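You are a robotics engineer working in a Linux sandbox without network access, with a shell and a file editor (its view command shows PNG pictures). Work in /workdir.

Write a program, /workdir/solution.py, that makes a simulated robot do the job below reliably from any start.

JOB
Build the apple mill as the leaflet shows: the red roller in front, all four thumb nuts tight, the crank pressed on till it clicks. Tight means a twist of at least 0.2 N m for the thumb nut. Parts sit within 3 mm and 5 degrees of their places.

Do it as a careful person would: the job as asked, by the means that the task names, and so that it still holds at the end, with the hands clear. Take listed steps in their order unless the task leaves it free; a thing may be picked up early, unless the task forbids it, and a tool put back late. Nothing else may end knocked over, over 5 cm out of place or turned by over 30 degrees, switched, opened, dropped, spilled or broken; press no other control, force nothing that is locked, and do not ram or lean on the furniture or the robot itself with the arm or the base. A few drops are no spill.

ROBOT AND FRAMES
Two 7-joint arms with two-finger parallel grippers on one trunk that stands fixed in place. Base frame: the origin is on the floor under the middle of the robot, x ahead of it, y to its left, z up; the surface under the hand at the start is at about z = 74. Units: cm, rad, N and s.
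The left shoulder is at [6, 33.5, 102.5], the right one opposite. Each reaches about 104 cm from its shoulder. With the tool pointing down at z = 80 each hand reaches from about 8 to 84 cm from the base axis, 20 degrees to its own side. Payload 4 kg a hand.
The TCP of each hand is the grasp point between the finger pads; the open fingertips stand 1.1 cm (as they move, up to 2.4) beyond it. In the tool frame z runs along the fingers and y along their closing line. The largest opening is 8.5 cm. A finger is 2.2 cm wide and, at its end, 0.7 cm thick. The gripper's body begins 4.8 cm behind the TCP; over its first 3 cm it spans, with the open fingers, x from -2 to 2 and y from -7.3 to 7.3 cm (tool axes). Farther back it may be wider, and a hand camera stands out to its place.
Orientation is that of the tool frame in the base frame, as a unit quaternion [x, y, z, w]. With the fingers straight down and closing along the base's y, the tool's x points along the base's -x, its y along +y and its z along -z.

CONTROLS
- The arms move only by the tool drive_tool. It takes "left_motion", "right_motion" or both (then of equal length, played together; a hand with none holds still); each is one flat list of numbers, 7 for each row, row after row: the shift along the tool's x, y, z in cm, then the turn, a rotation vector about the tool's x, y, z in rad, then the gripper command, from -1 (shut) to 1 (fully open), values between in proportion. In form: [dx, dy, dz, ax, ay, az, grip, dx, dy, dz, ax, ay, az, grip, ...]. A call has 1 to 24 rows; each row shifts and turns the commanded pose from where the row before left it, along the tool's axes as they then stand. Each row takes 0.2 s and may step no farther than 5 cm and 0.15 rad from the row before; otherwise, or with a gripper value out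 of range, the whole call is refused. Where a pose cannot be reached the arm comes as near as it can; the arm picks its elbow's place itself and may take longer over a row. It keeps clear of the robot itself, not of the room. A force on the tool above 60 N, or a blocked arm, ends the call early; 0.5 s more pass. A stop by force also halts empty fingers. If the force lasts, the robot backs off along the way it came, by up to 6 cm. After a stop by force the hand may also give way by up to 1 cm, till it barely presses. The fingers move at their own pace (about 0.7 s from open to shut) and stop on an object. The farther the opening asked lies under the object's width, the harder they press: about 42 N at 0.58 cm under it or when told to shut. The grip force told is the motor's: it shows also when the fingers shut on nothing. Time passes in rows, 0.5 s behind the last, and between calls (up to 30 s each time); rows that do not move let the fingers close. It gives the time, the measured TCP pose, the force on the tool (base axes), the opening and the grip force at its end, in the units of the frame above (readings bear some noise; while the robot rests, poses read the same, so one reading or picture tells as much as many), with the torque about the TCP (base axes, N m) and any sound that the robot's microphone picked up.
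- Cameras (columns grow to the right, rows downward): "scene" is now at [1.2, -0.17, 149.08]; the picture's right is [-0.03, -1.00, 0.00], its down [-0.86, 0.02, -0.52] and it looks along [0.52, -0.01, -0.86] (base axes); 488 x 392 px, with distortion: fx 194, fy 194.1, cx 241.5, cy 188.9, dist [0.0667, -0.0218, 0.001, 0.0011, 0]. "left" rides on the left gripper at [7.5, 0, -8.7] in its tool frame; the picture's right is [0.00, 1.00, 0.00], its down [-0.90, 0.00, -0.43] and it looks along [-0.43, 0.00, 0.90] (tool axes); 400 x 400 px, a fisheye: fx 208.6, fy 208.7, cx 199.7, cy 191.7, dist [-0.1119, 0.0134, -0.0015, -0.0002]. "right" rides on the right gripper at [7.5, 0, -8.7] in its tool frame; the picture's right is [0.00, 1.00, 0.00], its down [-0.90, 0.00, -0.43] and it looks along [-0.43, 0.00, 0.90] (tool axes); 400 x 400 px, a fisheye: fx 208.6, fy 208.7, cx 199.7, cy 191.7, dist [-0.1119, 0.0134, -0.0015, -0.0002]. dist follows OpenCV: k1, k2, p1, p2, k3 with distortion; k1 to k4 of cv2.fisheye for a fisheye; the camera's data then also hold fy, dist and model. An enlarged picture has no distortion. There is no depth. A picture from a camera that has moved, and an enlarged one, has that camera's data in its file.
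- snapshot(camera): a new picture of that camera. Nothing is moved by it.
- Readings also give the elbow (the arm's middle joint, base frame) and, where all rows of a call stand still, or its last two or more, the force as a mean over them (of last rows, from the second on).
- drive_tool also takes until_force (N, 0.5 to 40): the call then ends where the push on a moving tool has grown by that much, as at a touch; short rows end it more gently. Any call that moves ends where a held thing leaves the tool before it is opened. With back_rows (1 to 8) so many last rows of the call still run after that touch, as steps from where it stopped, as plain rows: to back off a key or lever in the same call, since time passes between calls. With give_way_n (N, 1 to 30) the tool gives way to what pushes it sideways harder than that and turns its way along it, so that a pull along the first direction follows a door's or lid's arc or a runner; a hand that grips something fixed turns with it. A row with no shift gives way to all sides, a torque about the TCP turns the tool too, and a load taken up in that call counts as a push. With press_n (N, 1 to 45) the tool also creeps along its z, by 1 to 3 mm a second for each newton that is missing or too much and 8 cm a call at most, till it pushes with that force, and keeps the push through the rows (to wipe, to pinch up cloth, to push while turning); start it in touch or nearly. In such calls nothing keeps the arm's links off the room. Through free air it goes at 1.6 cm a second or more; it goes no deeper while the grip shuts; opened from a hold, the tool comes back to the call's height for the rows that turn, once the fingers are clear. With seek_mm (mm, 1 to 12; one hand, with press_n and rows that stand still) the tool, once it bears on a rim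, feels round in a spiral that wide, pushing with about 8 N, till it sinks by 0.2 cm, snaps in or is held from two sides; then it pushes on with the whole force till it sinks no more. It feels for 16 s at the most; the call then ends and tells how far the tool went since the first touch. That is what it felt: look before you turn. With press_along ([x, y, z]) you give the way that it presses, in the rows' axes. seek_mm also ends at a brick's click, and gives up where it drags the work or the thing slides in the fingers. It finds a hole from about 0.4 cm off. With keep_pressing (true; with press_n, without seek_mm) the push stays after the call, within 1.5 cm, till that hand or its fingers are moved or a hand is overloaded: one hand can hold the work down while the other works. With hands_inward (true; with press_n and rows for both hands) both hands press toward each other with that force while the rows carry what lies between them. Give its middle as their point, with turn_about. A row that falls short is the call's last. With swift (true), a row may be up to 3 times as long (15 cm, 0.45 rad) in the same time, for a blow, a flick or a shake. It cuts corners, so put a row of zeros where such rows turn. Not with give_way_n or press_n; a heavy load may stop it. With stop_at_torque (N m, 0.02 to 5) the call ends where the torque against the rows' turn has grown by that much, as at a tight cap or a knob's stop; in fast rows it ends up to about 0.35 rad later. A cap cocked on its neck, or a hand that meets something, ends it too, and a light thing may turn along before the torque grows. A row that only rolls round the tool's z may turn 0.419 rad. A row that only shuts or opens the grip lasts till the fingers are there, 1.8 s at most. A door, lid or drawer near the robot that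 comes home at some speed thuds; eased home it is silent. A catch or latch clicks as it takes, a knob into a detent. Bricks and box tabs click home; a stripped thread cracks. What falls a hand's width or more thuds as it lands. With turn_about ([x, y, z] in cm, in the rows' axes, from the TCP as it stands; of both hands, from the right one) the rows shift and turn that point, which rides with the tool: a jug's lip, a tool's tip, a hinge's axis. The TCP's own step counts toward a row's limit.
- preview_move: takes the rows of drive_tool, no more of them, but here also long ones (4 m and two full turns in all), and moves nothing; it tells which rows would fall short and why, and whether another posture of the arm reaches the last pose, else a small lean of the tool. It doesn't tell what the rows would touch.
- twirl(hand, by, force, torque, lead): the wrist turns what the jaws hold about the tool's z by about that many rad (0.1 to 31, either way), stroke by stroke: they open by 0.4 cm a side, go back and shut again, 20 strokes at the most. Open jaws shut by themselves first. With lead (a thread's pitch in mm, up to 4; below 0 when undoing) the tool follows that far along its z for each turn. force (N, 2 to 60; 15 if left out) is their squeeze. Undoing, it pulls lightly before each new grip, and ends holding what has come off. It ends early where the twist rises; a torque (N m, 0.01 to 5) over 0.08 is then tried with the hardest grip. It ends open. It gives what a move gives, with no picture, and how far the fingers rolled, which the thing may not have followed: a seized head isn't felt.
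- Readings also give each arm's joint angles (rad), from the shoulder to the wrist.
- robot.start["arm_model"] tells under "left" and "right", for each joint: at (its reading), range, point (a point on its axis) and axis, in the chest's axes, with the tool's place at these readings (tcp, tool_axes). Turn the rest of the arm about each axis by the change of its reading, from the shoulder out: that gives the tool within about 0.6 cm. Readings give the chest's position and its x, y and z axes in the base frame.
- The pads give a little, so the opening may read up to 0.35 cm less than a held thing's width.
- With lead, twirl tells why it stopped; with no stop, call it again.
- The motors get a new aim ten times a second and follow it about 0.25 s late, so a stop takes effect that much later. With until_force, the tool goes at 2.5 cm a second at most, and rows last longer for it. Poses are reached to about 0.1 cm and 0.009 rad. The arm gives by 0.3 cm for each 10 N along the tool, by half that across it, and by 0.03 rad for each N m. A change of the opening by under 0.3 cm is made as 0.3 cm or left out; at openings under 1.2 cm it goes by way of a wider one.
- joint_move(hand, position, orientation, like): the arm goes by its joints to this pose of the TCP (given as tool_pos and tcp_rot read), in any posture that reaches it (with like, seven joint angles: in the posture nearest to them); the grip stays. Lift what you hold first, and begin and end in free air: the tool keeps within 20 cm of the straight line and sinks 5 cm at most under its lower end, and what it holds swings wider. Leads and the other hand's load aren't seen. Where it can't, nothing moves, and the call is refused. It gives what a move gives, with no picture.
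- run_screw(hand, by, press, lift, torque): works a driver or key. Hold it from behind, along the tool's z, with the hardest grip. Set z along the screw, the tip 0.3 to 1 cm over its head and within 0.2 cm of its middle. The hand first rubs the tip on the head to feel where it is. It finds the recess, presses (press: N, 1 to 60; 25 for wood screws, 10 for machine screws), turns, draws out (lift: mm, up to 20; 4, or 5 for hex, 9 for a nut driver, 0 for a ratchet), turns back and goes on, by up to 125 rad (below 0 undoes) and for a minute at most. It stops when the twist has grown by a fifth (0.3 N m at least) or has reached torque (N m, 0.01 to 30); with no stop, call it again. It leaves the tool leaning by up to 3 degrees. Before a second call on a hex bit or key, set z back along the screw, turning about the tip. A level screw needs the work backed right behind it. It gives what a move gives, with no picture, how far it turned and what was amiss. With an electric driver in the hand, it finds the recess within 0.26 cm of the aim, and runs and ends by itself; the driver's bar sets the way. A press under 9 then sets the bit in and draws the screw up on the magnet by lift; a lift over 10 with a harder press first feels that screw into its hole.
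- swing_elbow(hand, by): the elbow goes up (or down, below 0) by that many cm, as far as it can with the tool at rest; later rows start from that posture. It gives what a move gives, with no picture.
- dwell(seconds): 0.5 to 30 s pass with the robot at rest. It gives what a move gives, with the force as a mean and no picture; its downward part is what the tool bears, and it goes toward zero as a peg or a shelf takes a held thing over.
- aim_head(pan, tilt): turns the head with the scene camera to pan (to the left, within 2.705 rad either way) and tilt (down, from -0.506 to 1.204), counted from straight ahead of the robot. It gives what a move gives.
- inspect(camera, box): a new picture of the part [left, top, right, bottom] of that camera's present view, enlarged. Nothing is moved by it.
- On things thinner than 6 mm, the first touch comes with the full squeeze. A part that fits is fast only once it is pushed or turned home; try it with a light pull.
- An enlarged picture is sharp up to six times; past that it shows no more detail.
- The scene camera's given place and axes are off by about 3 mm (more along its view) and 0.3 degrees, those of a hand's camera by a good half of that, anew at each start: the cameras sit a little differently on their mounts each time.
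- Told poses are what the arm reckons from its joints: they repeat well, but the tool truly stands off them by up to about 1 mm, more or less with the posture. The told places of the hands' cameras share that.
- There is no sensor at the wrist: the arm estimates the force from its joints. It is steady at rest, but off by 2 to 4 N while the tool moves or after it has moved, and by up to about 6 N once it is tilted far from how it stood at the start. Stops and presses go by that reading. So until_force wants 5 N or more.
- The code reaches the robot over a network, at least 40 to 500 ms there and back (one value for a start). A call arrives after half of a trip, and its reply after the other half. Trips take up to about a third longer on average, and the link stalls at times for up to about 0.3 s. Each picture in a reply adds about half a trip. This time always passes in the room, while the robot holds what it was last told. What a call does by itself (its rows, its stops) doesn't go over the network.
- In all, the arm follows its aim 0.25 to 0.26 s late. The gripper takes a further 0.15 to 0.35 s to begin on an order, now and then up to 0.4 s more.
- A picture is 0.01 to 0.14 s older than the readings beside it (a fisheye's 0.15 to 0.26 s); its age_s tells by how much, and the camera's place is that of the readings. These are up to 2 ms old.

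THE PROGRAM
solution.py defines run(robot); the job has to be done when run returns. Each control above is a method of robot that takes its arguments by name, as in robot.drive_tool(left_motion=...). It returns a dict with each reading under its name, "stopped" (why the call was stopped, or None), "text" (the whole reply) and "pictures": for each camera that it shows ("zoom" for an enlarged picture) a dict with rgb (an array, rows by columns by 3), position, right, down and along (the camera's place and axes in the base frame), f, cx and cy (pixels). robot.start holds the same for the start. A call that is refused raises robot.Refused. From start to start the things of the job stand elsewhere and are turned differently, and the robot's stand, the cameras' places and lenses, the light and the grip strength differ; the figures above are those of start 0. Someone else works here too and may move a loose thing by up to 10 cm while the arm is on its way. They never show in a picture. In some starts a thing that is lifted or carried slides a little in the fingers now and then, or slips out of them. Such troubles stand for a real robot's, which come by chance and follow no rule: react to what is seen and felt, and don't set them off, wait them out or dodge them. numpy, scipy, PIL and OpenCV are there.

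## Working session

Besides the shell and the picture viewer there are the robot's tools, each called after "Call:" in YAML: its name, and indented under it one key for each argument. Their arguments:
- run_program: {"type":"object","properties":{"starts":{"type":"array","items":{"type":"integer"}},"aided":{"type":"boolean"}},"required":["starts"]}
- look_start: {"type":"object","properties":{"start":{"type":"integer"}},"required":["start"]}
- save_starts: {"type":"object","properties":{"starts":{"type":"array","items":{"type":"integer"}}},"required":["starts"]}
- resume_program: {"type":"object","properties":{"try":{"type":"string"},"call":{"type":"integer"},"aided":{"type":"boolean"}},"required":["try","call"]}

Start 0 reads:
t: 0.0
left_tool_pos: [40.66, 21.43, 111.01]
left_tcp_rot: [0.0, 1.0, 0.0, 0.0]
left_ft_force: [0.0, 0.0, 0.0]
left_ft_torque: [0.0, 0.0, 0.0]
left_finger_gap: 8.53
left_grip_force: 0.1
left_joint angles: [-0.059, 0.147, -0.447, 1.508, 0.063, 1.499, 2.754]
left_elbow: [11.8, 33.89, 144.11]
right_tool_pos: [45.04, -9.32, 110.74]
right_tcp_rot: [0.001, 1.0, 0.001, 0.001]
right_ft_force: [0.0, 0.0, 0.0]
right_ft_torque: [0.0, 0.0, 0.0]
right_finger_gap: 8.53
right_grip_force: 0.1
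right_joint angles: [0.29, 0.374, -0.4, 1.23, 0.141, 1.564, 2.475]
right_elbow: [20.58, -29.3, 141.8]
chest position: [0.01, 0.0, 102.47]
chest axes: [[1.0, 0.0, 0.0], [0.0, 1.0, 0.0], [0.0, 0.0, 1.0]]
head pan, tilt: [-0.026, 1.026]
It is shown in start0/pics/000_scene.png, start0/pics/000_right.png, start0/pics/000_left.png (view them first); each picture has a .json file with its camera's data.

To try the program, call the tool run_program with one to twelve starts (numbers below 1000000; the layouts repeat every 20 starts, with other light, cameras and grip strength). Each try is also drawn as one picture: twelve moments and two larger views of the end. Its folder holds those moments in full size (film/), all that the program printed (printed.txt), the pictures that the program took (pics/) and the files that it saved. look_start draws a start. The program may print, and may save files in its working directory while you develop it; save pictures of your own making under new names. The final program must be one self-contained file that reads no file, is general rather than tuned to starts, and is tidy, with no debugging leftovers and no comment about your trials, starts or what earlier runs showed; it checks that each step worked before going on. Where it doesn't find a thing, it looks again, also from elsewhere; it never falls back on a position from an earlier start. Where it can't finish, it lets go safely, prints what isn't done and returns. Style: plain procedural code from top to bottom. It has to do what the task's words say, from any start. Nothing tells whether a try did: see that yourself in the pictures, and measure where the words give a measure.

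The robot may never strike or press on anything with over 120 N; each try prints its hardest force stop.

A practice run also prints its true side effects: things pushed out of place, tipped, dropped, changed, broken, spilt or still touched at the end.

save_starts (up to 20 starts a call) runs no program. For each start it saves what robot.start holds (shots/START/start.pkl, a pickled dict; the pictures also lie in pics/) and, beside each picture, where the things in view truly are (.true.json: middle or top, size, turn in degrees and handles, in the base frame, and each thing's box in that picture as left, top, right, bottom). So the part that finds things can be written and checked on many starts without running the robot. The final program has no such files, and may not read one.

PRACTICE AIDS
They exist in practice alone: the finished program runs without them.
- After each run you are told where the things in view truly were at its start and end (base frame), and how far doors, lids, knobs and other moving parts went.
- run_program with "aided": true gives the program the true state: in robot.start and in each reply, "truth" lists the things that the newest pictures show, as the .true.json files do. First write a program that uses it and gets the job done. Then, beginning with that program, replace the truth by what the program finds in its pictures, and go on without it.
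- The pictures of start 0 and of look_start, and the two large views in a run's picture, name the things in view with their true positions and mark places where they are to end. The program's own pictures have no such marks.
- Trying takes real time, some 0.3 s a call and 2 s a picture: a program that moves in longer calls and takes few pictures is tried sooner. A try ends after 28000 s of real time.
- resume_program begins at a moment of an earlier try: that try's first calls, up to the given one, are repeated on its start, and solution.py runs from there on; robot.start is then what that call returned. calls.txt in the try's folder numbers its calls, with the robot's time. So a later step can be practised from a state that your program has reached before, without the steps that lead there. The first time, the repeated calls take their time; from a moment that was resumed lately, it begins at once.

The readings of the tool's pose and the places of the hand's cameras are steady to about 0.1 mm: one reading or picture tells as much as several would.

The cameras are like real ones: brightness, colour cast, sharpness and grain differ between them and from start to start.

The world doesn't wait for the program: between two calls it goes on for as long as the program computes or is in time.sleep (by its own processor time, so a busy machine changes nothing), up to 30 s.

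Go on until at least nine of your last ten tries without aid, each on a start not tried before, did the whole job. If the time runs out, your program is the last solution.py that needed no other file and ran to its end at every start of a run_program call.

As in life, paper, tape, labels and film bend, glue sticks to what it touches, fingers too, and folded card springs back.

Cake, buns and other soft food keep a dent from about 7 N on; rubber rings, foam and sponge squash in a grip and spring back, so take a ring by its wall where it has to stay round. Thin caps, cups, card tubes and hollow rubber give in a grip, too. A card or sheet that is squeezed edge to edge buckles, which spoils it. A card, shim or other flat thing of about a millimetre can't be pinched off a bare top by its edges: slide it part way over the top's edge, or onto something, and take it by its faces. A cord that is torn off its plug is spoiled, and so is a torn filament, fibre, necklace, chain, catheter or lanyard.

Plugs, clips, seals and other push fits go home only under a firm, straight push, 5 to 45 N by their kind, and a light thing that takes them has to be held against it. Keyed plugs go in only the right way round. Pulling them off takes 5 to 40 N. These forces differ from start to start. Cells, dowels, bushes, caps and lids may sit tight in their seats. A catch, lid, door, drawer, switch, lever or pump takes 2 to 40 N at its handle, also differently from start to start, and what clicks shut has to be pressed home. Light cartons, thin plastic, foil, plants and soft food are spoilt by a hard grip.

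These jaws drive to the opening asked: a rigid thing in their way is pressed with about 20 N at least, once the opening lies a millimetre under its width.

```bash
cd /workdir; ls -laR . | head -50; cat start0/pics/*.json; nproc; free -g; python3 -V
```

```text
.:
total 16
drwxr-xr-x  4 agent agent 4096 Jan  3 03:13 .
drwxr-xr-x 22 root  root  4096 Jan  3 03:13 ..
drwxr-xr-x  2 agent agent 4096 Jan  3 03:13 pics
drwxr-xr-x  3 agent agent 4096 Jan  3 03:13 start0

./pics:
total 8
drwxr-xr-x 2 agent agent 4096 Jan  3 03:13 .
drwxr-xr-x 4 agent agent 4096 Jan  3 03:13 ..

./start0:
total 12
drwxr-xr-x 3 agent agent 4096 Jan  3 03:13 .
drwxr-xr-x 4 agent agent 4096 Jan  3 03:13 ..
drwxr-xr-x 2 agent agent 4096 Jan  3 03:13 pics

./start0/pics:
total 768
drwxr-xr-x 2 agent agent   4096 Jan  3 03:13 .
drwxr-xr-x 3 agent agent   4096 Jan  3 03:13 ..
-rw-r--r-- 1 agent agent    271 Jan  1  1970 000_left.json
-rw-r--r-- 1 agent agent 232330 Jan  1  1970 000_left.png
-rw-r--r-- 1 agent agent    271 Jan  1  1970 000_right.json
-rw-r--r-- 1 agent agent 243791 Jan  1  1970 000_right.png
-rw-r--r-- 1 agent agent    271 Jan  1  1970 000_scene.json
-rw-r--r-- 1 agent agent 284916 Jan  1  1970 000_scene.png
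{"position": [33.13, 21.5, 119.7], "right": [-0.0001, 1.0, -0.0014], "down": [0.9029, 0.0007, 0.4298], "along": [0.4298, -0.0012, -0.9029], "f": 208.6, "cx": 199.7, "cy": 191.7, "fy": 208.7, "dist": [-0.1119, 0.0134, -0.0015, -0.0002], "model": "fisheye", "age_s": 0.193}{"position": [37.6, -9.45, 119.41], "right": [0.0017, 1.0, 0.0007], "down": [0.9022, -0.0019, 0.4312], "along": [0.4312, -0.0001, -0.9022], "f": 208.6, "cx": 199.7, "cy": 191.7, "fy": 208.7, "dist": [-0.1119, 0.0134, -0.0015, -0.0002], "model": "fisheye", "age_s": 0.195}{"position": [1.2, -0.17, 149.08], "right": [-0.0254, -0.9997, 0.0], "down": [-0.8551, 0.0217, -0.518], "along": [0.5178, -0.0131, -0.8554], "f": 194.0, "cx": 241.5, "cy": 188.9, "fy": 194.1, "dist": [0.0667, -0.0218, 0.001, 0.0011, 0], "model": "radial", "age_s": 0.102}2
               total        used        free      shared  buff/cache   available
Mem:               3           0           3           0           0           3
Swap:              0           0           0
Python 3.13.15
```

View /workdir/start0/pics/000_scene.png

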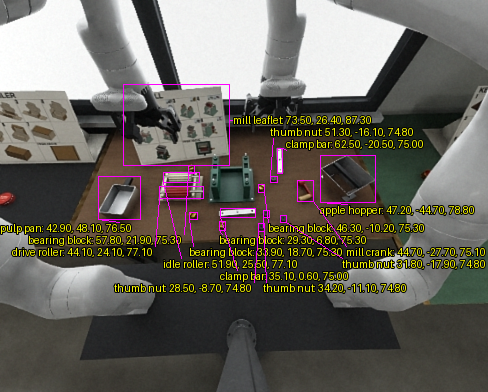

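View /workdir/start0/pics/000_right.png

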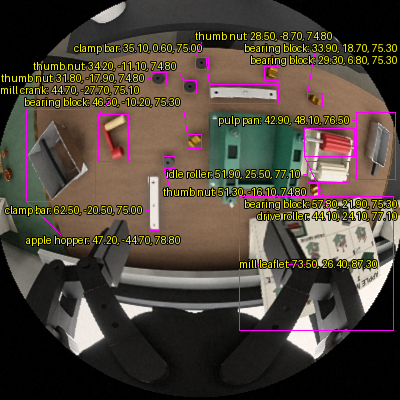

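View /workdir/start0/pics/000_left.png

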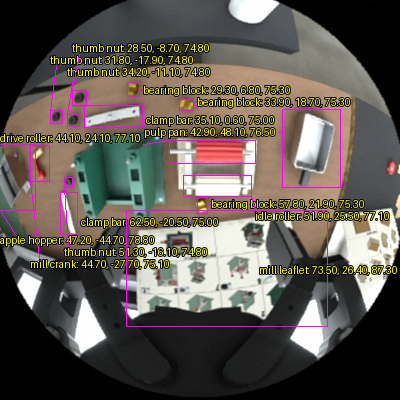

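Call:
save_starts:
  starts: [0,1,2,3,4,5,6,7,8,9,10,11,12,13,14,15,16,17,18,19]

```text
shots/0: start.pkl, pics/000_scene.true.json, pics/000_right.true.json, pics/000_left.true.json
shots/1: start.pkl, pics/000_scene.true.json, pics/000_right.true.json, pics/000_left.true.json
shots/2: start.pkl, pics/000_scene.true.json, pics/000_right.true.json, pics/000_left.true.json
shots/3: start.pkl, pics/000_scene.true.json, pics/000_right.true.json, pics/000_left.true.json
shots/4: start.pkl, pics/000_scene.true.json, pics/000_right.true.json, pics/000_left.true.json
shots/5: start.pkl, pics/000_scene.true.json, pics/000_right.true.json, pics/000_left.true.json
shots/6: start.pkl, pics/000_scene.true.json, pics/000_right.true.json, pics/000_left.true.json
shots/7: start.pkl, pics/000_scene.true.json, pics/000_right.true.json, pics/000_left.true.json
shots/8: start.pkl, pics/000_scene.true.json, pics/000_right.true.json, pics/000_left.true.json
shots/9: start.pkl, pics/000_scene.true.json, pics/000_right.true.json, pics/000_left.true.json
shots/10: start.pkl, pics/000_scene.true.json, pics/000_right.true.json, pics/000_left.true.json
shots/11: start.pkl, pics/000_scene.true.json, pics/000_right.true.json, pics/000_left.true.json
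shots/12: start.pkl, pics/000_scene.true.json, pics/000_right.true.json, pics/000_left.true.json
shots/13: start.pkl, pics/000_scene.true.json, pics/000_right.true.json, pics/000_left.true.json
shots/14: start.pkl, pics/000_scene.true.json, pics/000_right.true.json, pics/000_left.true.json
shots/15: start.pkl, pics/000_scene.true.json, pics/000_right.true.json, pics/000_left.true.json
shots/16: start.pkl, pics/000_scene.true.json, pics/000_right.true.json, pics/000_left.true.json
shots/17: start.pkl, pics/000_scene.true.json, pics/000_right.true.json, pics/000_left.true.json
shots/18: start.pkl, pics/000_scene.true.json, pics/000_right.true.json, pics/000_left.true.json
shots/19: start.pkl, pics/000_scene.true.json, pics/000_right.true.json, pics/000_left.true.json
```

Call:
look_start:
  start: 1

```text
t: 0.0
left_tool_pos: [44.97, 9.52, 106.36]
left_tcp_rot: [0.0, 1.0, 0.0, 0.0]
left_ft_force: [0.0, 0.0, 0.0]
left_ft_torque: [0.0, 0.0, 0.0]
left_finger_gap: 8.53
left_grip_force: 0.1
left_joint angles: [0.278, 0.38, -0.398, 1.361, 0.147, 1.429, 2.471]
left_elbow: [21.0, 29.4, 141.6]
right_tool_pos: [38.4, -25.3, 111.26]
right_tcp_rot: [-0.001, 1.0, 0.0, 0.001]
right_ft_force: [0.0, 0.0, 0.0]
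right_ft_torque: [0.0, 0.0, 0.0]
right_finger_gap: 8.53
right_grip_force: 0.0
right_joint angles: [2.189, -0.555, 1.278, 1.625, 0.532, 1.677, 2.246]
right_elbow: [19.4, -50.11, 138.58]
chest position: [-0.02, -0.02, 102.47]
chest axes: [[1.0, 0.0004, 0.0], [-0.0004, 1.0, 0.0], [0.0, 0.0, 1.0]]
head pan, tilt: [0.044, 1.066]
pictures: runs/002_start1/pics/000_scene.png, runs/002_start1/pics/000_right.png, runs/002_start1/pics/000_left.png
```

```bash
cd /workdir; cat shots/0/pics/000_scene.true.json; echo; ls shots/0/pics; python3 -c "
import pickle
s=pickle.load(open('shots/0/start.pkl','rb'))
for k,v in s.items():
    if k=='pictures':
        for c,p in v.items(): print(c,{a:(b if a!='rgb' else b.shape) for a,b in p.items()})
    else: print(k,repr(v))
"; pip list 2>/dev/null
```

```text
{"time_s": 0.0, "things": [{"name": "pulp pan", "centre": [42.9, 48.1, 76.5], "size": [9.6, 17.5, 5.0], "yaw": 82.0, "tilt": 0, "foot_top_z": [74.0, 79.0], "box": [98, 176, 140, 219]}, {"name": "bearing block", "centre": [29.3, 6.8, 75.3], "size": [1.6, 2.4, 2.6], "yaw": 75.0, "tilt": 0, "foot_top_z": [74.0, 76.6], "box": [219, 221, 225, 230]}, {"name": "bearing block", "centre": [57.8, 21.9, 75.3], "size": [1.6, 2.4, 2.6], "yaw": 111.0, "tilt": 0, "foot_top_z": [74.0, 76.6], "box": [188, 165, 194, 173]}, {"name": "bearing block", "centre": [33.9, 18.7, 75.3], "size": [1.6, 2.4, 2.6], "yaw": 157.0, "tilt": 0, "foot_top_z": [74.0, 76.6], "box": [189, 212, 197, 219]}, {"name": "bearing block", "centre": [46.3, -10.2, 75.3], "size": [1.6, 2.4, 2.6], "yaw": -137.0, "tilt": 0, "foot_top_z": [74.0, 76.6], "box": [258, 184, 264, 192]}, {"name": "drive roller", "centre": [44.1, 24.1, 77.1], "size": [4.6, 4.6, 18.3], "yaw": 180.0, "tilt": 90, "foot_top_z": [74.4, 79.8], "box": [159, 186, 203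, 198]}, {"name": "idle roller", "centre": [51.9, 25.5, 77.1], "size": [4.6, 4.6, 15.6], "yaw": 0.0, "tilt": 90, "foot_top_z": [74.4, 79.8], "box": [163, 172, 199, 182]}, {"name": "clamp bar", "centre": [35.1, 0.6, 75.0], "size": [2.2, 15.0, 2.1], "yaw": -177.0, "tilt": 0, "foot_top_z": [74.0, 76.1], "box": [220, 208, 255, 217]}, {"name": "clamp bar", "centre": [62.5, -20.5, 75.0], "size": [2.2, 15.0, 2.1], "yaw": 86.0, "tilt": 0, "foot_top_z": [74.0, 76.1], "box": [277, 148, 282, 173]}, {"name": "apple hopper", "centre": [47.2, -44.7, 78.8], "size": [15.5, 14.4, 9.6], "yaw": -152.0, "tilt": 0, "foot_top_z": [74.0, 83.6], "box": [320, 155, 375, 202]}, {"name": "thumb nut", "centre": [34.2, -11.1, 74.8], "size": [2.7, 2.7, 1.7], "yaw": -112.0, "tilt": 0, "foot_top_z": [74.0, 75.7], "box": [263, 210, 269, 217]}, {"name": "thumb nut", "centre": [31.8, -17.9, 74.8], "size": [2.7, 2.7, 1.7], "yaw": -103.0, "tilt": 0, "foot_top_z": [74.0, 75.7], "box": [280, 215, 286, 222]}, {"name": "thumb nut", "centre": [51.3, -16.1, 74.8], "size": [2.7, 2.7, 1.7], "yaw": -105.0, "tilt": 0, "foot_top_z": [74.0, 75.7], "box": [270, 176, 277, 182]}, {"name": "thumb nut", "centre": [28.5, -8.7, 74.8], "size": [2.7, 2.7, 1.7], "yaw": -78.0, "tilt": 0, "foot_top_z": [74.0, 75.7], "box": [258, 223, 264, 231]}, {"name": "mill crank", "centre": [44.7, -27.7, 75.1], "size": [9.3, 2.6, 6.0], "yaw": -161.0, "tilt": 90, "foot_top_z": [73.6, 76.7], "box": [297, 180, 313, 201]}, {"name": "mill leaflet", "centre": [73.5, 26.4, 87.3], "size": [42.0, 19.3, 26.5], "yaw": -82.0, "tilt": 0, "foot_top_z": [74.0, 100.5], "box": [123, 84, 229, 165]}]}
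000_left.json
000_left.png
000_left.true.json
000_right.json
000_right.png
000_right.true.json
000_scene.json
000_scene.png
000_scene.true.json
stopped None
text 't: 0.0\nleft_tool_pos: [40.66, 21.43, 111.01]\nleft_tcp_rot: [0.0, 1.0, 0.0, 0.0]\nleft_ft_force: [0.0, 0.0, 0.0]\nleft_ft_torque: [0.0, 0.0, 0.0]\nleft_finger_gap: 8.53\nleft_grip_force: 0.1\nleft_joint angles: [-0.059, 0.147, -0.447, 1.508, 0.063, 1.499, 2.754]\nleft_elbow: [11.8, 33.89, 144.11]\nright_tool_pos: [45.04, -9.32, 110.74]\nright_tcp_rot: [0.001, 1.0, 0.001, 0.001]\nright_ft_force: [0.0, 0.0, 0.0]\nright_ft_torque: [0.0, 0.0, 0.0]\nright_finger_gap: 8.53\nright_grip_force: 0.1\nright_joint angles: [0.29, 0.374, -0.4, 1.23, 0.141, 1.564, 2.475]\nright_elbow: [20.58, -29.3, 141.8]\nchest position: [0.01, 0.0, 102.47]\nchest axes: [[1.0, 0.0, 0.0], [0.0, 1.0, 0.0], [0.0, 0.0, 1.0]]\nhead pan, tilt: [-0.026, 1.026]'
t 0.0
left_tool_pos [40.66, 21.43, 111.01]
left_tcp_rot [0.0, 1.0, 0.0, 0.0]
left_ft_force [0.0, 0.0, 0.0]
left_ft_torque [0.0, 0.0, 0.0]
left_finger_gap 8.53
left_grip_force 0.1
left_joint angles [-0.059, 0.147, -0.447, 1.508, 0.063, 1.499, 2.754]
left_elbow [11.8, 33.89, 144.11]
right_tool_pos [45.04, -9.32, 110.74]
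right_tcp_rot [0.001, 1.0, 0.001, 0.001]
right_ft_force [0.0, 0.0, 0.0]
right_ft_torque [0.0, 0.0, 0.0]
right_finger_gap 8.53
right_grip_force 0.1
right_joint angles [0.29, 0.374, -0.4, 1.23, 0.141, 1.564, 2.475]
right_elbow [20.58, -29.3, 141.8]
chest position [0.01, 0.0, 102.47]
chest axes [[1.0, 0.0, 0.0], [0.0, 1.0, 0.0], [0.0, 0.0, 1.0]]
head pan, tilt [-0.026, 1.026]
scene {'position': array([  1.2 ,  -0.17, 149.08]), 'right': array([-0.0254, -0.9997,  0.    ]), 'down': array([-0.8551,  0.0217, -0.518 ]), 'along': array([ 0.5178, -0.0131, -0.8554]), 'f': 194.0, 'cx': 241.5, 'cy': 188.9, 'fy': 194.1, 'dist': array([ 0.0667, -0.0218,  0.001 ,  0.0011,  0.    ]), 'model': 'radial', 'age_s': 0.102, 'rgb': (392, 488, 3)}
right {'position': array([ 37.6 ,  -9.45, 119.41]), 'right': array([1.7e-03, 1.0e+00, 7.0e-04]), 'down': array([ 0.9022, -0.0019,  0.4312]), 'along': array([ 4.312e-01, -1.000e-04, -9.022e-01]), 'f': 208.6, 'cx': 199.7, 'cy': 191.7, 'fy': 208.7, 'dist': array([-0.1119,  0.0134, -0.0015, -0.0002]), 'model': 'fisheye', 'age_s': 0.195, 'rgb': (400, 400, 3)}
left {'position': array([ 33.13,  21.5 , 119.7 ]), 'right': array([-1.0e-04,  1.0e+00, -1.4e-03]), 'down': array([9.029e-01, 7.000e-04, 4.298e-01]), 'along': array([ 0.4298, -0.0012, -0.9029]), 'f': 208.6, 'cx': 199.7, 'cy': 191.7, 'fy': 208.7, 'dist': array([-0.1119,  0.0134, -0.0015, -0.0002]), 'model': 'fisheye', 'age_s': 0.193, 'rgb': (400, 400, 3)}
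arm_model {'left': {'at': [-0.05952, 0.14713, -0.44733, 1.50849, 0.06336, 1.49976, 2.7543], 'range': [[-3.05433, 3.05433], [-2.19911, 2.19911], [-3.05433, 3.05433], [0.03491, 2.53073], [-3.05433, 3.05433], [-2.04204, 2.04204], [-3.05433, 3.05433]], 'point': [[6.0, 33.0, -12.84], [5.97, 33.54, 0.0], [9.01, 34.36, 20.81], [11.85, 33.95, 41.66], [30.86, 25.49, 40.24], [40.63, 21.48, 39.49], [40.63, 21.45, 22.75]], 'axis': [[0.0, 0.0, -1.0], [-0.0595, 0.9982, 0.0], [0.1463, 0.0087, 0.9892], [0.3736, 0.9254, -0.0634], [0.9233, -0.3775, -0.0703], [0.3784, 0.9256, -0.0003], [0.0005, -0.0005, -1.0]], 'slides': [False, False, False, False, False, False, False], 'tcp': [40.64, 21.44, 8.54], 'tool_axes': [[-1.0, 0.0008, -0.0005], [0.0008, 1.0, -0.0005], [0.0005, -0.0005, -1.0]]}, 'right': {'at': [0.2892, 0.37298, -0.39881, 1.22958, 0.14207, 1.56382, 2.47523], 'range': [[-3.05433, 3.05433], [-2.19911, 2.19911], [-3.05433, 3.05433], [0.03491, 2.53073], [-3.05433, 3.05433], [-2.04204, 2.04204], [-3.05433, 3.05433]], 'point': [[6.0, -33.0, -12.84], [6.15, -33.52, 0.0], [13.68, -31.94, 19.59], [20.64, -29.26, 39.27], [36.67, -15.92, 39.26], [45.0, -9.38, 39.21], [45.02, -9.34, 22.47]], 'axis': [[0.0, 0.0, 1.0], [-0.2852, 0.9585, 0.0], [-0.3492, -0.1039, -0.9313], [-0.6094, 0.7801, 0.1415], [-0.7876, -0.6161, 0.0048], [-0.6161, 0.7876, -0.0001], [-0.0018, -0.0012, 1.0]], 'slides': [False, False, False, False, False, False, False], 'tcp': [45.05, -9.33, 8.26], 'tool_axes': [[-1.0, 0.0025, -0.0018], [0.0025, 1.0, 0.0012], [0.0018, 0.0012, -1.0]]}}
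```

View /workdir/runs/002_start1/pics/000_scene.png

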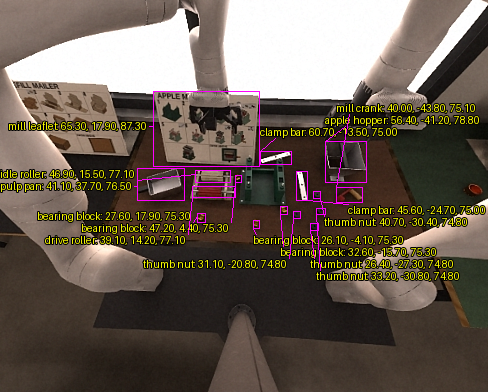

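```bash
mkdir -p /workdir/dev; cd /workdir; cat > dev/lib0.py <<'EOF'
import numpy as np, cv2, pickle, json
from scipy.spatial.transform import Rotation as Rot
S = {}
def init(robot):
    S['robot'] = robot
    S['last'] = robot.start
    S['cmd'] = {}
    for h in ('left','right'):
        S['cmd'][h] = [np.array(robot.start[h+'_tool_pos']), Rot.from_quat(robot.start[h+'_tcp_rot']).as_matrix(), 1.0]
def pose(h):
    r=S['last']
    return np.array(r[h+'_tool_pos']), Rot.from_quat(r[h+'_tcp_rot']).as_matrix()
def down(yaw_deg=0, pitch_deg=0):
    return Rot.from_euler('z',yaw_deg,degrees=True).as_matrix() @ Rot.from_euler('y',-pitch_deg,degrees=True).as_matrix() @ np.diag([-1.,1,-1])
def rows_to(p0,R0,p1,R1,grip,step=4.5,astep=0.14):
    rv=Rot.from_matrix(R0.T@R1).as_rotvec()
    n=int(max(1,np.ceil(np.linalg.norm(p1-p0)/step),np.ceil(np.linalg.norm(rv)/astep)))
    out=[];R=R0
    for i in range(n):
        out.append(list(R.T@(p1-p0)/n)+list(rv/n)+[grip])
        R=R@Rot.from_rotvec(rv/n).as_matrix()
    return out
def move(h,p,R=None,grip=None,step=4.5,**kw):
    p0,R0=pose(h)
    if R is None: R=R0
    if grip is None: grip=S['cmd'][h][2]
    S['cmd'][h][2]=grip
    rows=rows_to(p0,R0,np.array(p,float),R,grip,step)
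    for i in range(0,len(rows),24):
        r=S['robot'].drive_tool(**{h+'_motion':[float(v) for row in rows[i:i+24] for v in row]},**kw)
        S['last']=r
        if r['stopped']: print('stopped',r['stopped']);break
    print('move',h,np.round(p,2),'->',r[h+'_tool_pos'],r[h+'_ft_force'],list(r['pictures']))
    return r
def keep(name,pic):
    pickle.dump(pic,open(name+'.pkl','wb'))
    cv2.imwrite(name+'.png',pic['rgb'][...,::-1])
EOF
cat dev/lib0.py > solution.py; cat >> solution.py <<'EOF'
def run(robot):
    init(robot)
    print(robot.start.get('truth'))
    r=move('left',[30,55,111])
    print(r['text'])
    r=move('right',[30,-55,111])
    r=robot.snapshot(camera='scene'); print(r['text']); keep('scene',r['pictures']['scene'])
    r=robot.inspect(camera='scene',box=[120,80,235,170]); print(r['text']); keep('leaf',r['pictures']['zoom'])
    print({k:v for k,v in r['pictures']['zoom'].items() if k!='rgb'}, r['pictures']['zoom']['rgb'].shape)
    r=robot.inspect(camera='scene',box=[195,140,275,220]); keep('frame',r['pictures']['zoom'])
    r=robot.inspect(camera='scene',box=[145,150,225,230]); keep('rollers',r['pictures']['zoom'])
    r=robot.inspect(camera='scene',box=[280,140,380,220]); keep('hopper',r['pictures']['zoom'])
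    r=robot.inspect(camera='scene',box=[90,160,150,220]); keep('pan',r['pictures']['zoom'])
    r=move('left',[52,23,107],down(8,25))
    r=robot.snapshot(camera='left'); keep('l',r['pictures']['left'])
    r=robot.inspect(camera='left',box=[80,80,320,320]); keep('lz',r['pictures']['zoom'])
    print({k:v for k,v in r['pictures']['zoom'].items() if k!='rgb'}, r['pictures']['zoom']['rgb'].shape)
EOF
```

```text
(no output)
```

Call:
run_program:
  starts: [0]
  aided: true

```text
start 0: the program ran to its end; ended at 14 s after 11 calls; force stops 0; side effects: none; picture: runs/003_start0/film.png
truly, at the start (base frame, cm): pulp pan middle [42.9, 48.1, 76.5], turned 82.0 degrees; bearing block middle [29.3, 6.8, 75.3], turned 75.0 degrees; bearing block middle [57.8, 21.9, 75.3], turned 111.0 degrees; bearing block middle [33.9, 18.7, 75.3], turned 157.0 degrees; bearing block middle [46.3, -10.2, 75.3], turned -137.0 degrees; drive roller middle [44.1, 24.1, 77.1], turned 180.0 degrees; idle roller middle [51.9, 25.5, 77.1], turned 0.0 degrees; clamp bar middle [35.1, 0.6, 75.0], turned -177.0 degrees; clamp bar middle [62.5, -20.5, 75.0], turned 86.0 degrees; apple hopper middle [47.2, -44.7, 78.8], turned -152.0 degrees; thumb nut middle [34.2, -11.1, 74.8], turned -112.0 degrees; thumb nut middle [31.8, -17.9, 74.8], turned -103.0 degrees; thumb nut middle [51.3, -16.1, 74.8], turned -105.0 degrees; thumb nut middle [28.5, -8.7, 74.8], turned -78.0 degrees; mill crank middle [44.7, -27.7, 75.1], turned -161.0 degrees; mill leaflet middle [73.5, 26.4, 87.3], turned -82.0 degrees
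truly, at the end (base frame, cm): pulp pan middle [42.9, 48.1, 76.5], turned 82.0 degrees; bearing block middle [29.3, 6.8, 75.3], turned 75.0 degrees; bearing block middle [57.8, 21.9, 75.3], turned 111.0 degrees; bearing block middle [33.9, 18.7, 75.3], turned 157.0 degrees; bearing block middle [46.3, -10.2, 75.3], turned -137.0 degrees; drive roller middle [44.1, 24.1, 77.1], turned 180.0 degrees; idle roller middle [51.9, 25.5, 77.1], turned 0.0 degrees; clamp bar middle [35.1, 0.6, 75.0], turned -177.0 degrees; clamp bar middle [62.5, -20.5, 75.0], turned 86.0 degrees; apple hopper middle [47.2, -44.7, 78.8], turned -152.0 degrees; thumb nut middle [34.2, -11.1, 74.8], turned -112.0 degrees; thumb nut middle [31.8, -17.9, 74.8], turned -103.0 degrees; thumb nut middle [51.3, -16.1, 74.8], turned -105.0 degrees; thumb nut middle [28.5, -8.7, 74.8], turned -78.0 degrees; mill crank middle [44.7, -27.7, 75.1], turned -161.0 degrees; mill leaflet middle [73.5, 26.4, 87.3], turned -82.0 degrees
]}, {'name': 'apple hopper', 'centre': [47.2, -44.7, 78.8], 'size': [15.5, 14.4, 9.6], 'yaw': -152.0, 'tilt': 0, 'foot_top_z': [74.0, 83.6]}, {'name': 'thumb nut', 'centre': [34.2, -11.1, 74.8], 'size': [2.7, 2.7, 1.7], 'yaw': -112.0, 'tilt': 0, 'foot_top_z': [74.0, 75.7]}, {'name': 'thumb nut', 'centre': [31.8, -17.9, 74.8], 'size': [2.7, 2.7, 1.7], 'yaw': -103.0, 'tilt': 0, 'foot_top_z': [74.0, 75.7]}, {'name': 'thumb nut', 'centre': [51.3, -16.1, 74.8], 'size': [2.7, 2.7, 1.7], 'yaw': -105.0, 'tilt': 0, 'foot_top_z': [74.0, 75.7]}, {'name': 'thumb nut', 'centre': [28.5, -8.7, 74.8], 'size': [2.7, 2.7, 1.7], 'yaw': -78.0, 'tilt': 0, 'foot_top_z': [74.0, 75.7]}, {'name': 'mill crank', 'centre': [44.7, -27.7, 75.1], 'size': [9.3, 2.6, 6.0], 'yaw': -161.0, 'tilt': 90, 'foot_top_z':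 [73.6, 76.7]}, {'name': 'mill leaflet', 'centre': [73.5, 26.4, 87.3], 'size': [42.0, 19.3, 26.5], 'yaw': -82.0, 'tilt': 0, 'foot_top_z': [74.0, 100.5]}]
move left [ 30  55 111] -> [29.99, 55.09, 111.0] [1.4, -1.4, -1.0] []
t: 4.2
left_tool_pos: [29.99, 55.09, 111.0]
left_tcp_rot: [0.0, 1.0, -0.001, 0.001]
left_ft_force: [1.4, -1.4, -1.0]
left_ft_torque: [0.22, 0.13, 0.07]
left_finger_gap: 8.53
left_grip_force: 0.0
left_joint angles: [-1.756, 0.714, -1.946, 1.599, 0.674, 1.791, 3.021]
left_elbow: [-0.39, 59.42, 134.71]
right_tool_pos: [45.03, -9.3, 110.75]
right_tcp_rot: [0.001, 1.0, 0.001, 0.001]
right_ft_force: [0.9, -0.7, 0.7]
right_ft_torque: [0.23, 0.1, 0.0]
right_finger_gap: 8.53
right_grip_force: 0.1
right_joint angles: [0.29, 0.374, -0.4, 1.23, 0.141, 1.564, 2.475]
right_elbow: [20.58, -29.3, 141.8]
left joints allow a turn about the tool's z of: [0.349, -6.283]
chest position: [0.01, 0.0, 102.47]
chest axes: [[1.0, 0.0001, 0.0], [-0.0001, 1.0, 0.0], [0.0, 0.0, 1.0]]
head pan, tilt: [-0.026, 1.026]
move right [ 30 -55 111] -> [30.04, -54.98, 110.98] [3.0, 1.9, -0.3] []
taken
4.33 times; it has an f, cx and cy of its own
{'position': array([  1.2 ,  -0.17, 149.08]), 'right': array([-0.0254, -0.9997,  0.    ]), 'down': array([-0.8551,  0.0217, -0.518 ]), 'along': array([ 0.5178, -0.0132, -0.8554]), 'f': 840.7, 'cx': 515.7, 'cy': 467.9, 'age_s': 0.101} (392, 488, 3)
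move left [ 52  23 107] -> [51.98, 22.95, 107.07] [0.5, 0.2, -1.5] []
{'position': array([ 41.66,  21.62, 111.81]), 'right': array([-0.1384,  0.9904, -0.0028]), 'down': array([0.6341, 0.0907, 0.7679]), 'along': array([ 0.7607,  0.1046, -0.6406]), 'f': 222.1, 'cx': 199.0, 'cy': 178.8, 'age_s': 0.194} (400, 400, 3)
```

```bash
cd /workdir; ls -R runs/003_start0; cat runs/003_start0/calls.txt; python3 -c "
import cv2,numpy as np
d='runs/003_start0/'
import glob
fs=[glob.glob(d+'**/'+n+'.png',recursive=True)[0] for n in ['leaf','frame','rollers','hopper','pan','scene']]
ims=[cv2.imread(f) for f in fs]
cv2.imwrite('pics/a.png',np.vstack([np.hstack(ims[:3]),np.hstack(ims[3:])]))
fs=[glob.glob(d+'**/'+n+'.png',recursive=True)[0] for n in ['l','lz']]
ims=[cv2.resize(cv2.imread(f)[::-1,::-1],None,fx=2,fy=2,interpolation=cv2.INTER_CUBIC) for f in fs]
cv2.imwrite('pics/b.png',np.hstack(ims))
"
```

```text
runs/003_start0:
calls.txt
film
film.png
frame.pkl
frame.png
hopper.pkl
hopper.png
l.pkl
l.png
leaf.pkl
leaf.png
lz.pkl
lz.png
pan.pkl
pan.png
pics
printed.txt
rollers.pkl
rollers.png
scene.pkl
scene.png
solution.py

runs/003_start0/film:
00_0s.png
01_0s.png
02_10s.png
03_10s.png
04_10s.png
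05_10s.png
06_10s.png
07_10s.png
08_10s.png
09_10s.png
10_14s.png
11_14s.png

runs/003_start0/pics:
000_left.json
000_left.png
000_right.json
000_right.png
000_scene.json
000_scene.png
004_scene.json
004_scene.png
005_zoom.json
005_zoom.png
006_zoom.json
006_zoom.png
007_zoom.json
007_zoom.png
008_zoom.json
008_zoom.png
009_zoom.json
009_zoom.png
011_left.json
011_left.png
012_zoom.json
012_zoom.png
1 4.2 s drive_tool
2 9.5 s drive_tool
3 9.7 s snapshot
4 9.9 s inspect
5 10.2 s inspect
6 10.4 s inspect
7 10.6 s inspect
8 10.8 s inspect
9 13.3 s drive_tool
10 13.5 s snapshot
11 13.7 s inspect
```

View /workdir/pics/a.png

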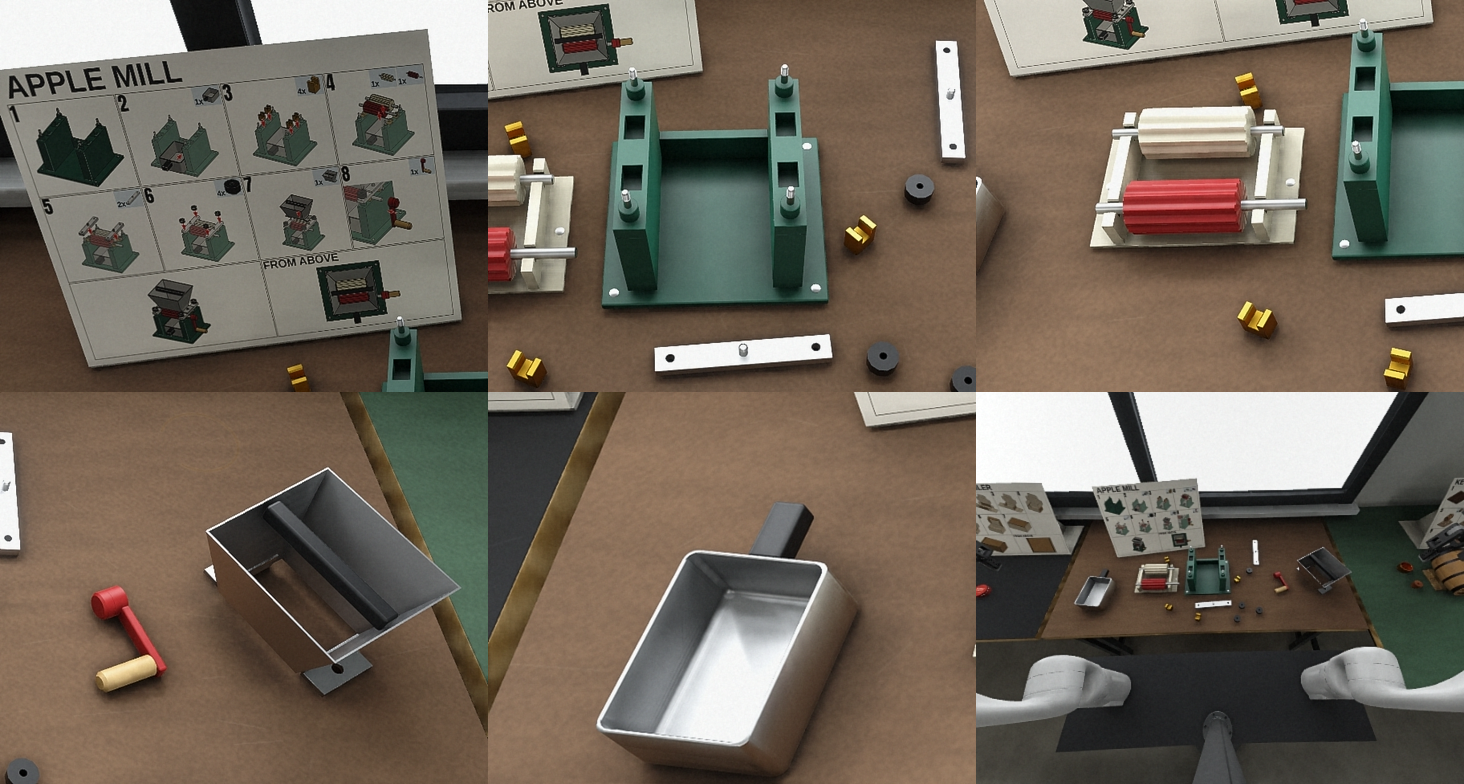

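View /workdir/pics/b.png

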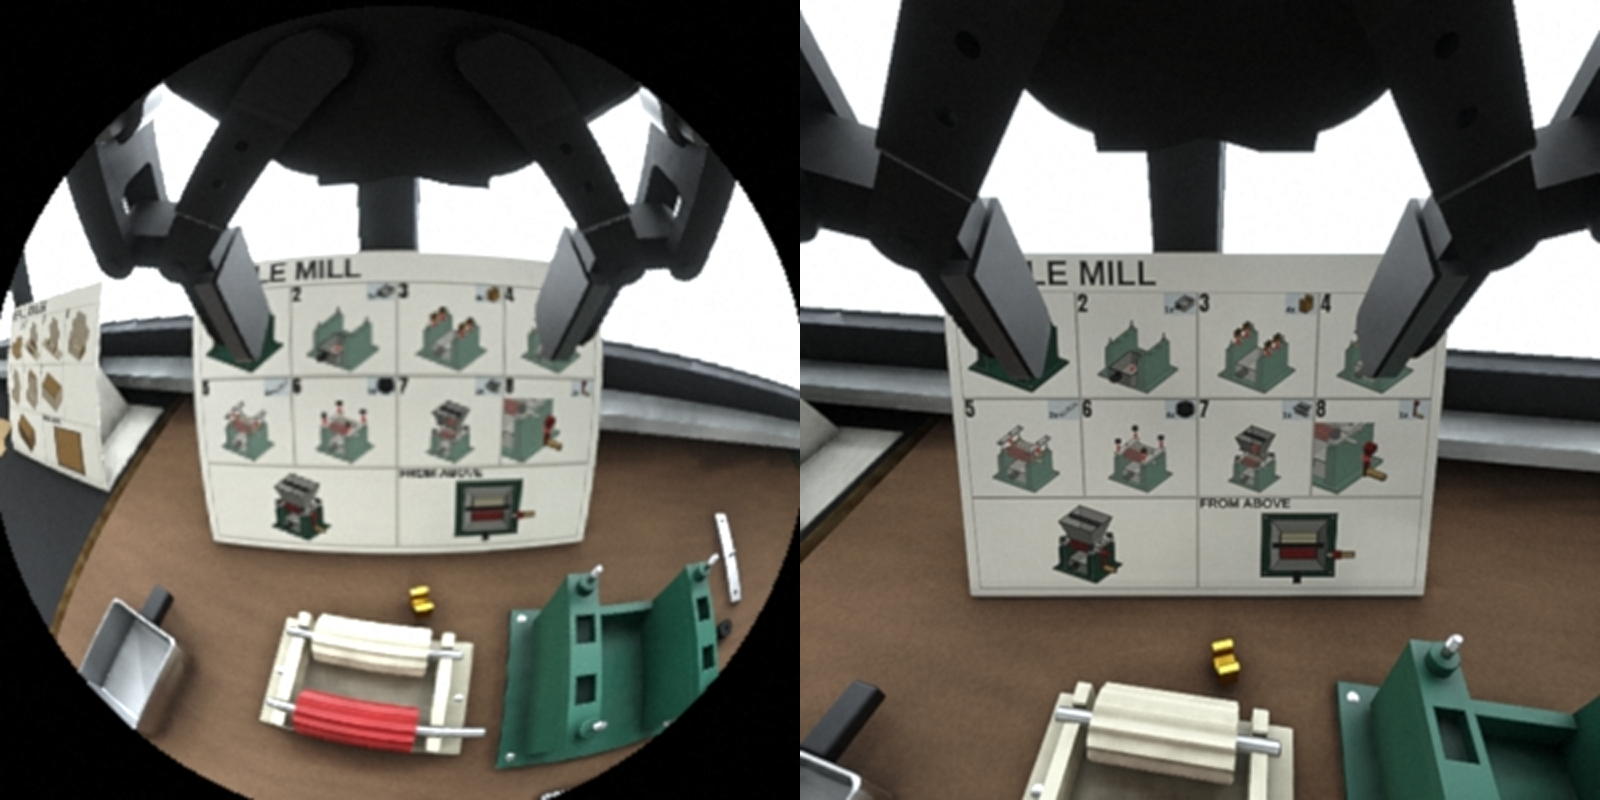

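View /workdir/runs/003_start0/film.png

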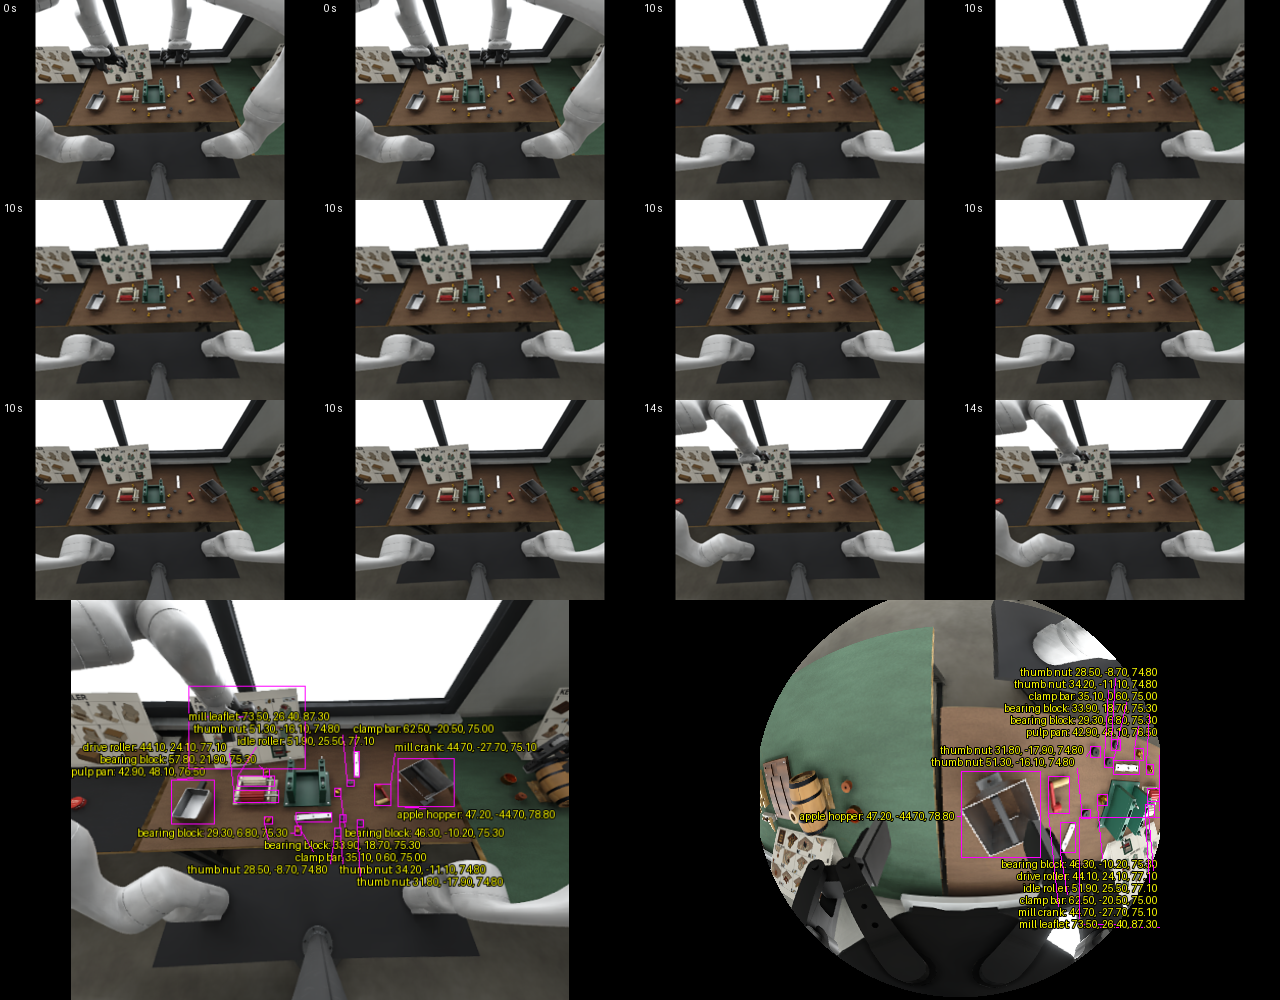

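```bash
cd /workdir; cat >> dev/lib0.py <<'EOF'
def project(pic,P):
    P=np.atleast_2d(P)-pic['position']
    x,y,z=P@pic['right'],P@pic['down'],P@pic['along']
    if pic.get('model')=='fisheye':
        r=np.hypot(x,y)+1e-12; th=np.arctan2(r,z); k=pic['dist']
        d=th*(1+k[0]*th**2+k[1]*th**4+k[2]*th**6+k[3]*th**8)
        a,b=x/r*d,y/r*d
    elif 'dist' in pic:
        a,b=x/z,y/z; k=pic['dist']; r2=a*a+b*b; g=1+k[0]*r2+k[1]*r2**2+k[4]*r2**3
        a,b=a*g+2*k[2]*a*b+k[3]*(r2+2*a*a), b*g+k[2]*(r2+2*b*b)+2*k[3]*a*b
    else: a,b=x/z,y/z
    return np.stack([pic['cx']+pic['f']*a,pic['cy']+pic.get('fy',pic['f'])*b],-1)
def zoom(cam,P,half,name):
    rb=S['robot']
    pic=rb.snapshot(camera=cam)['pictures'][cam] if S.get('pic') is None or S['picfor'] is not S['last'] or S['piccam']!=cam else S['pic']
    S['pic']=pic;S['picfor']=S['last'];S['piccam']=cam
    u,v=project(pic,np.array(P,float))[0]
    z=rb.inspect(camera=cam,box=[int(u-half),int(v-half),int(u+half),int(v+half)])['pictures']['zoom']
    keep(name,z); return z
def cam_at(h,P,dist,yaw=0,pitch=0):
    R=down(yaw,pitch)
    al=R@np.array([-0.43,0,0.903])
    c=np.array(P,float)-dist*al
    return move(h,c-R@np.array([7.5,0,-8.7]),R)
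EOF
cat dev/lib0.py > solution.py; cat >> solution.py <<'EOF'
def run(robot):
    init(robot)
    r=move('right',[30,-55,111])
    r=move('left',[52,23,112],down(8,30))
    pic=robot.snapshot(camera='left')['pictures']['left']; keep('l',pic)
    c=np.array([63.95,25.05,74.]); up=np.array([19.2*.99,19.2*.139,26.4])/32.6; side=np.array([-.139,.99,0])
    for i,(a,b) in enumerate([(15,23),(5,23),(-5,23),(-15,23),(15,14),(5,14),(-5,14),(-15,14),(10,5),(-10,5)]):
        zoom('left',c+a*side+b*up,32,'panel%d'%i)
    F=[47.5,2.5,80]
    cam_at('left',[47.5,2.5,80],30,0,-25); zoom('left',F,90,'f_top')
    cam_at('left',[47.5,2.5,80],32,0,20); zoom('left',F,90,'f_front')
    cam_at('left',[47.5,2.5,80],32,-70,20); zoom('left',F,90,'f_left')
    move('left',[45,22,105],down(0,0))
    cam_at('left',[48,24,77],28,0,-25); zoom('left',[48,24,77],90,'r_top')
    cam_at('left',[45,24,77],25,0,20); zoom('left',[45,24,77],90,'r_front'); zoom('left',[44.1,16,77],32,'r_end')
    cam_at('left',[33.9,18.7,75.3],22,0,0); zoom('left',[33.9,18.7,75.3],32,'b0')
    cam_at('left',[42.9,48.1,76.5],28,0,-25); zoom('left',[42.9,48.1,76.5],90,'p_top')
    cam_at('left',[42.9,48.1,76.5],28,-70,20); zoom('left',[42.9,48.1,76.5],90,'p_side')
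    r=move('left',[30,55,111],down(0,0))
    cam_at('right',[47.2,-44.7,78.8],32,0,-25); zoom('right',[47.2,-44.7,78.8],90,'h_top')
    cam_at('right',[47.2,-44.7,78.8],32,28,20); zoom('right',[47.2,-44.7,78.8],90,'h_side')
    cam_at('right',[47.2,-44.7,78.8],32,-62,20); zoom('right',[47.2,-44.7,78.8],90,'h_side2')
    move('right',[44,-27,105],down(0,0))
    cam_at('right',[44.7,-27.7,75.1],24,0,-25); zoom('right',[44.7,-27.7,75.1],50,'c_top')
    cam_at('right',[44.7,-27.7,75.1],26,-70,20); zoom('right',[44.7,-27.7,75.1],50,'c_side')
    move('right',[44,-27,105],down(0,0))
    cam_at('right',[44.7,-27.7,75.1],26,90,10); zoom('right',[44.7,-27.7,75.1],50,'c_side2')
    move('right',[44,-20,105],down(0,0))
    cam_at('right',[34.2,-11.1,74.8],20,0,0); zoom('right',[34.2,-11.1,74.8],32,'n0')
    cam_at('right',[62.5,-20.5,75],24,70,10); zoom('right',[62.5,-20.5,75],75,'bar')
    move('right',[44,-20,105],down(0,0))
    cam_at('right',[45,14,77],42,80,20); zoom('right',[44.1,15,77],32,'r_end2'); zoom('right',F,70,'f_right')
EOF
```

```text
(no output)
```

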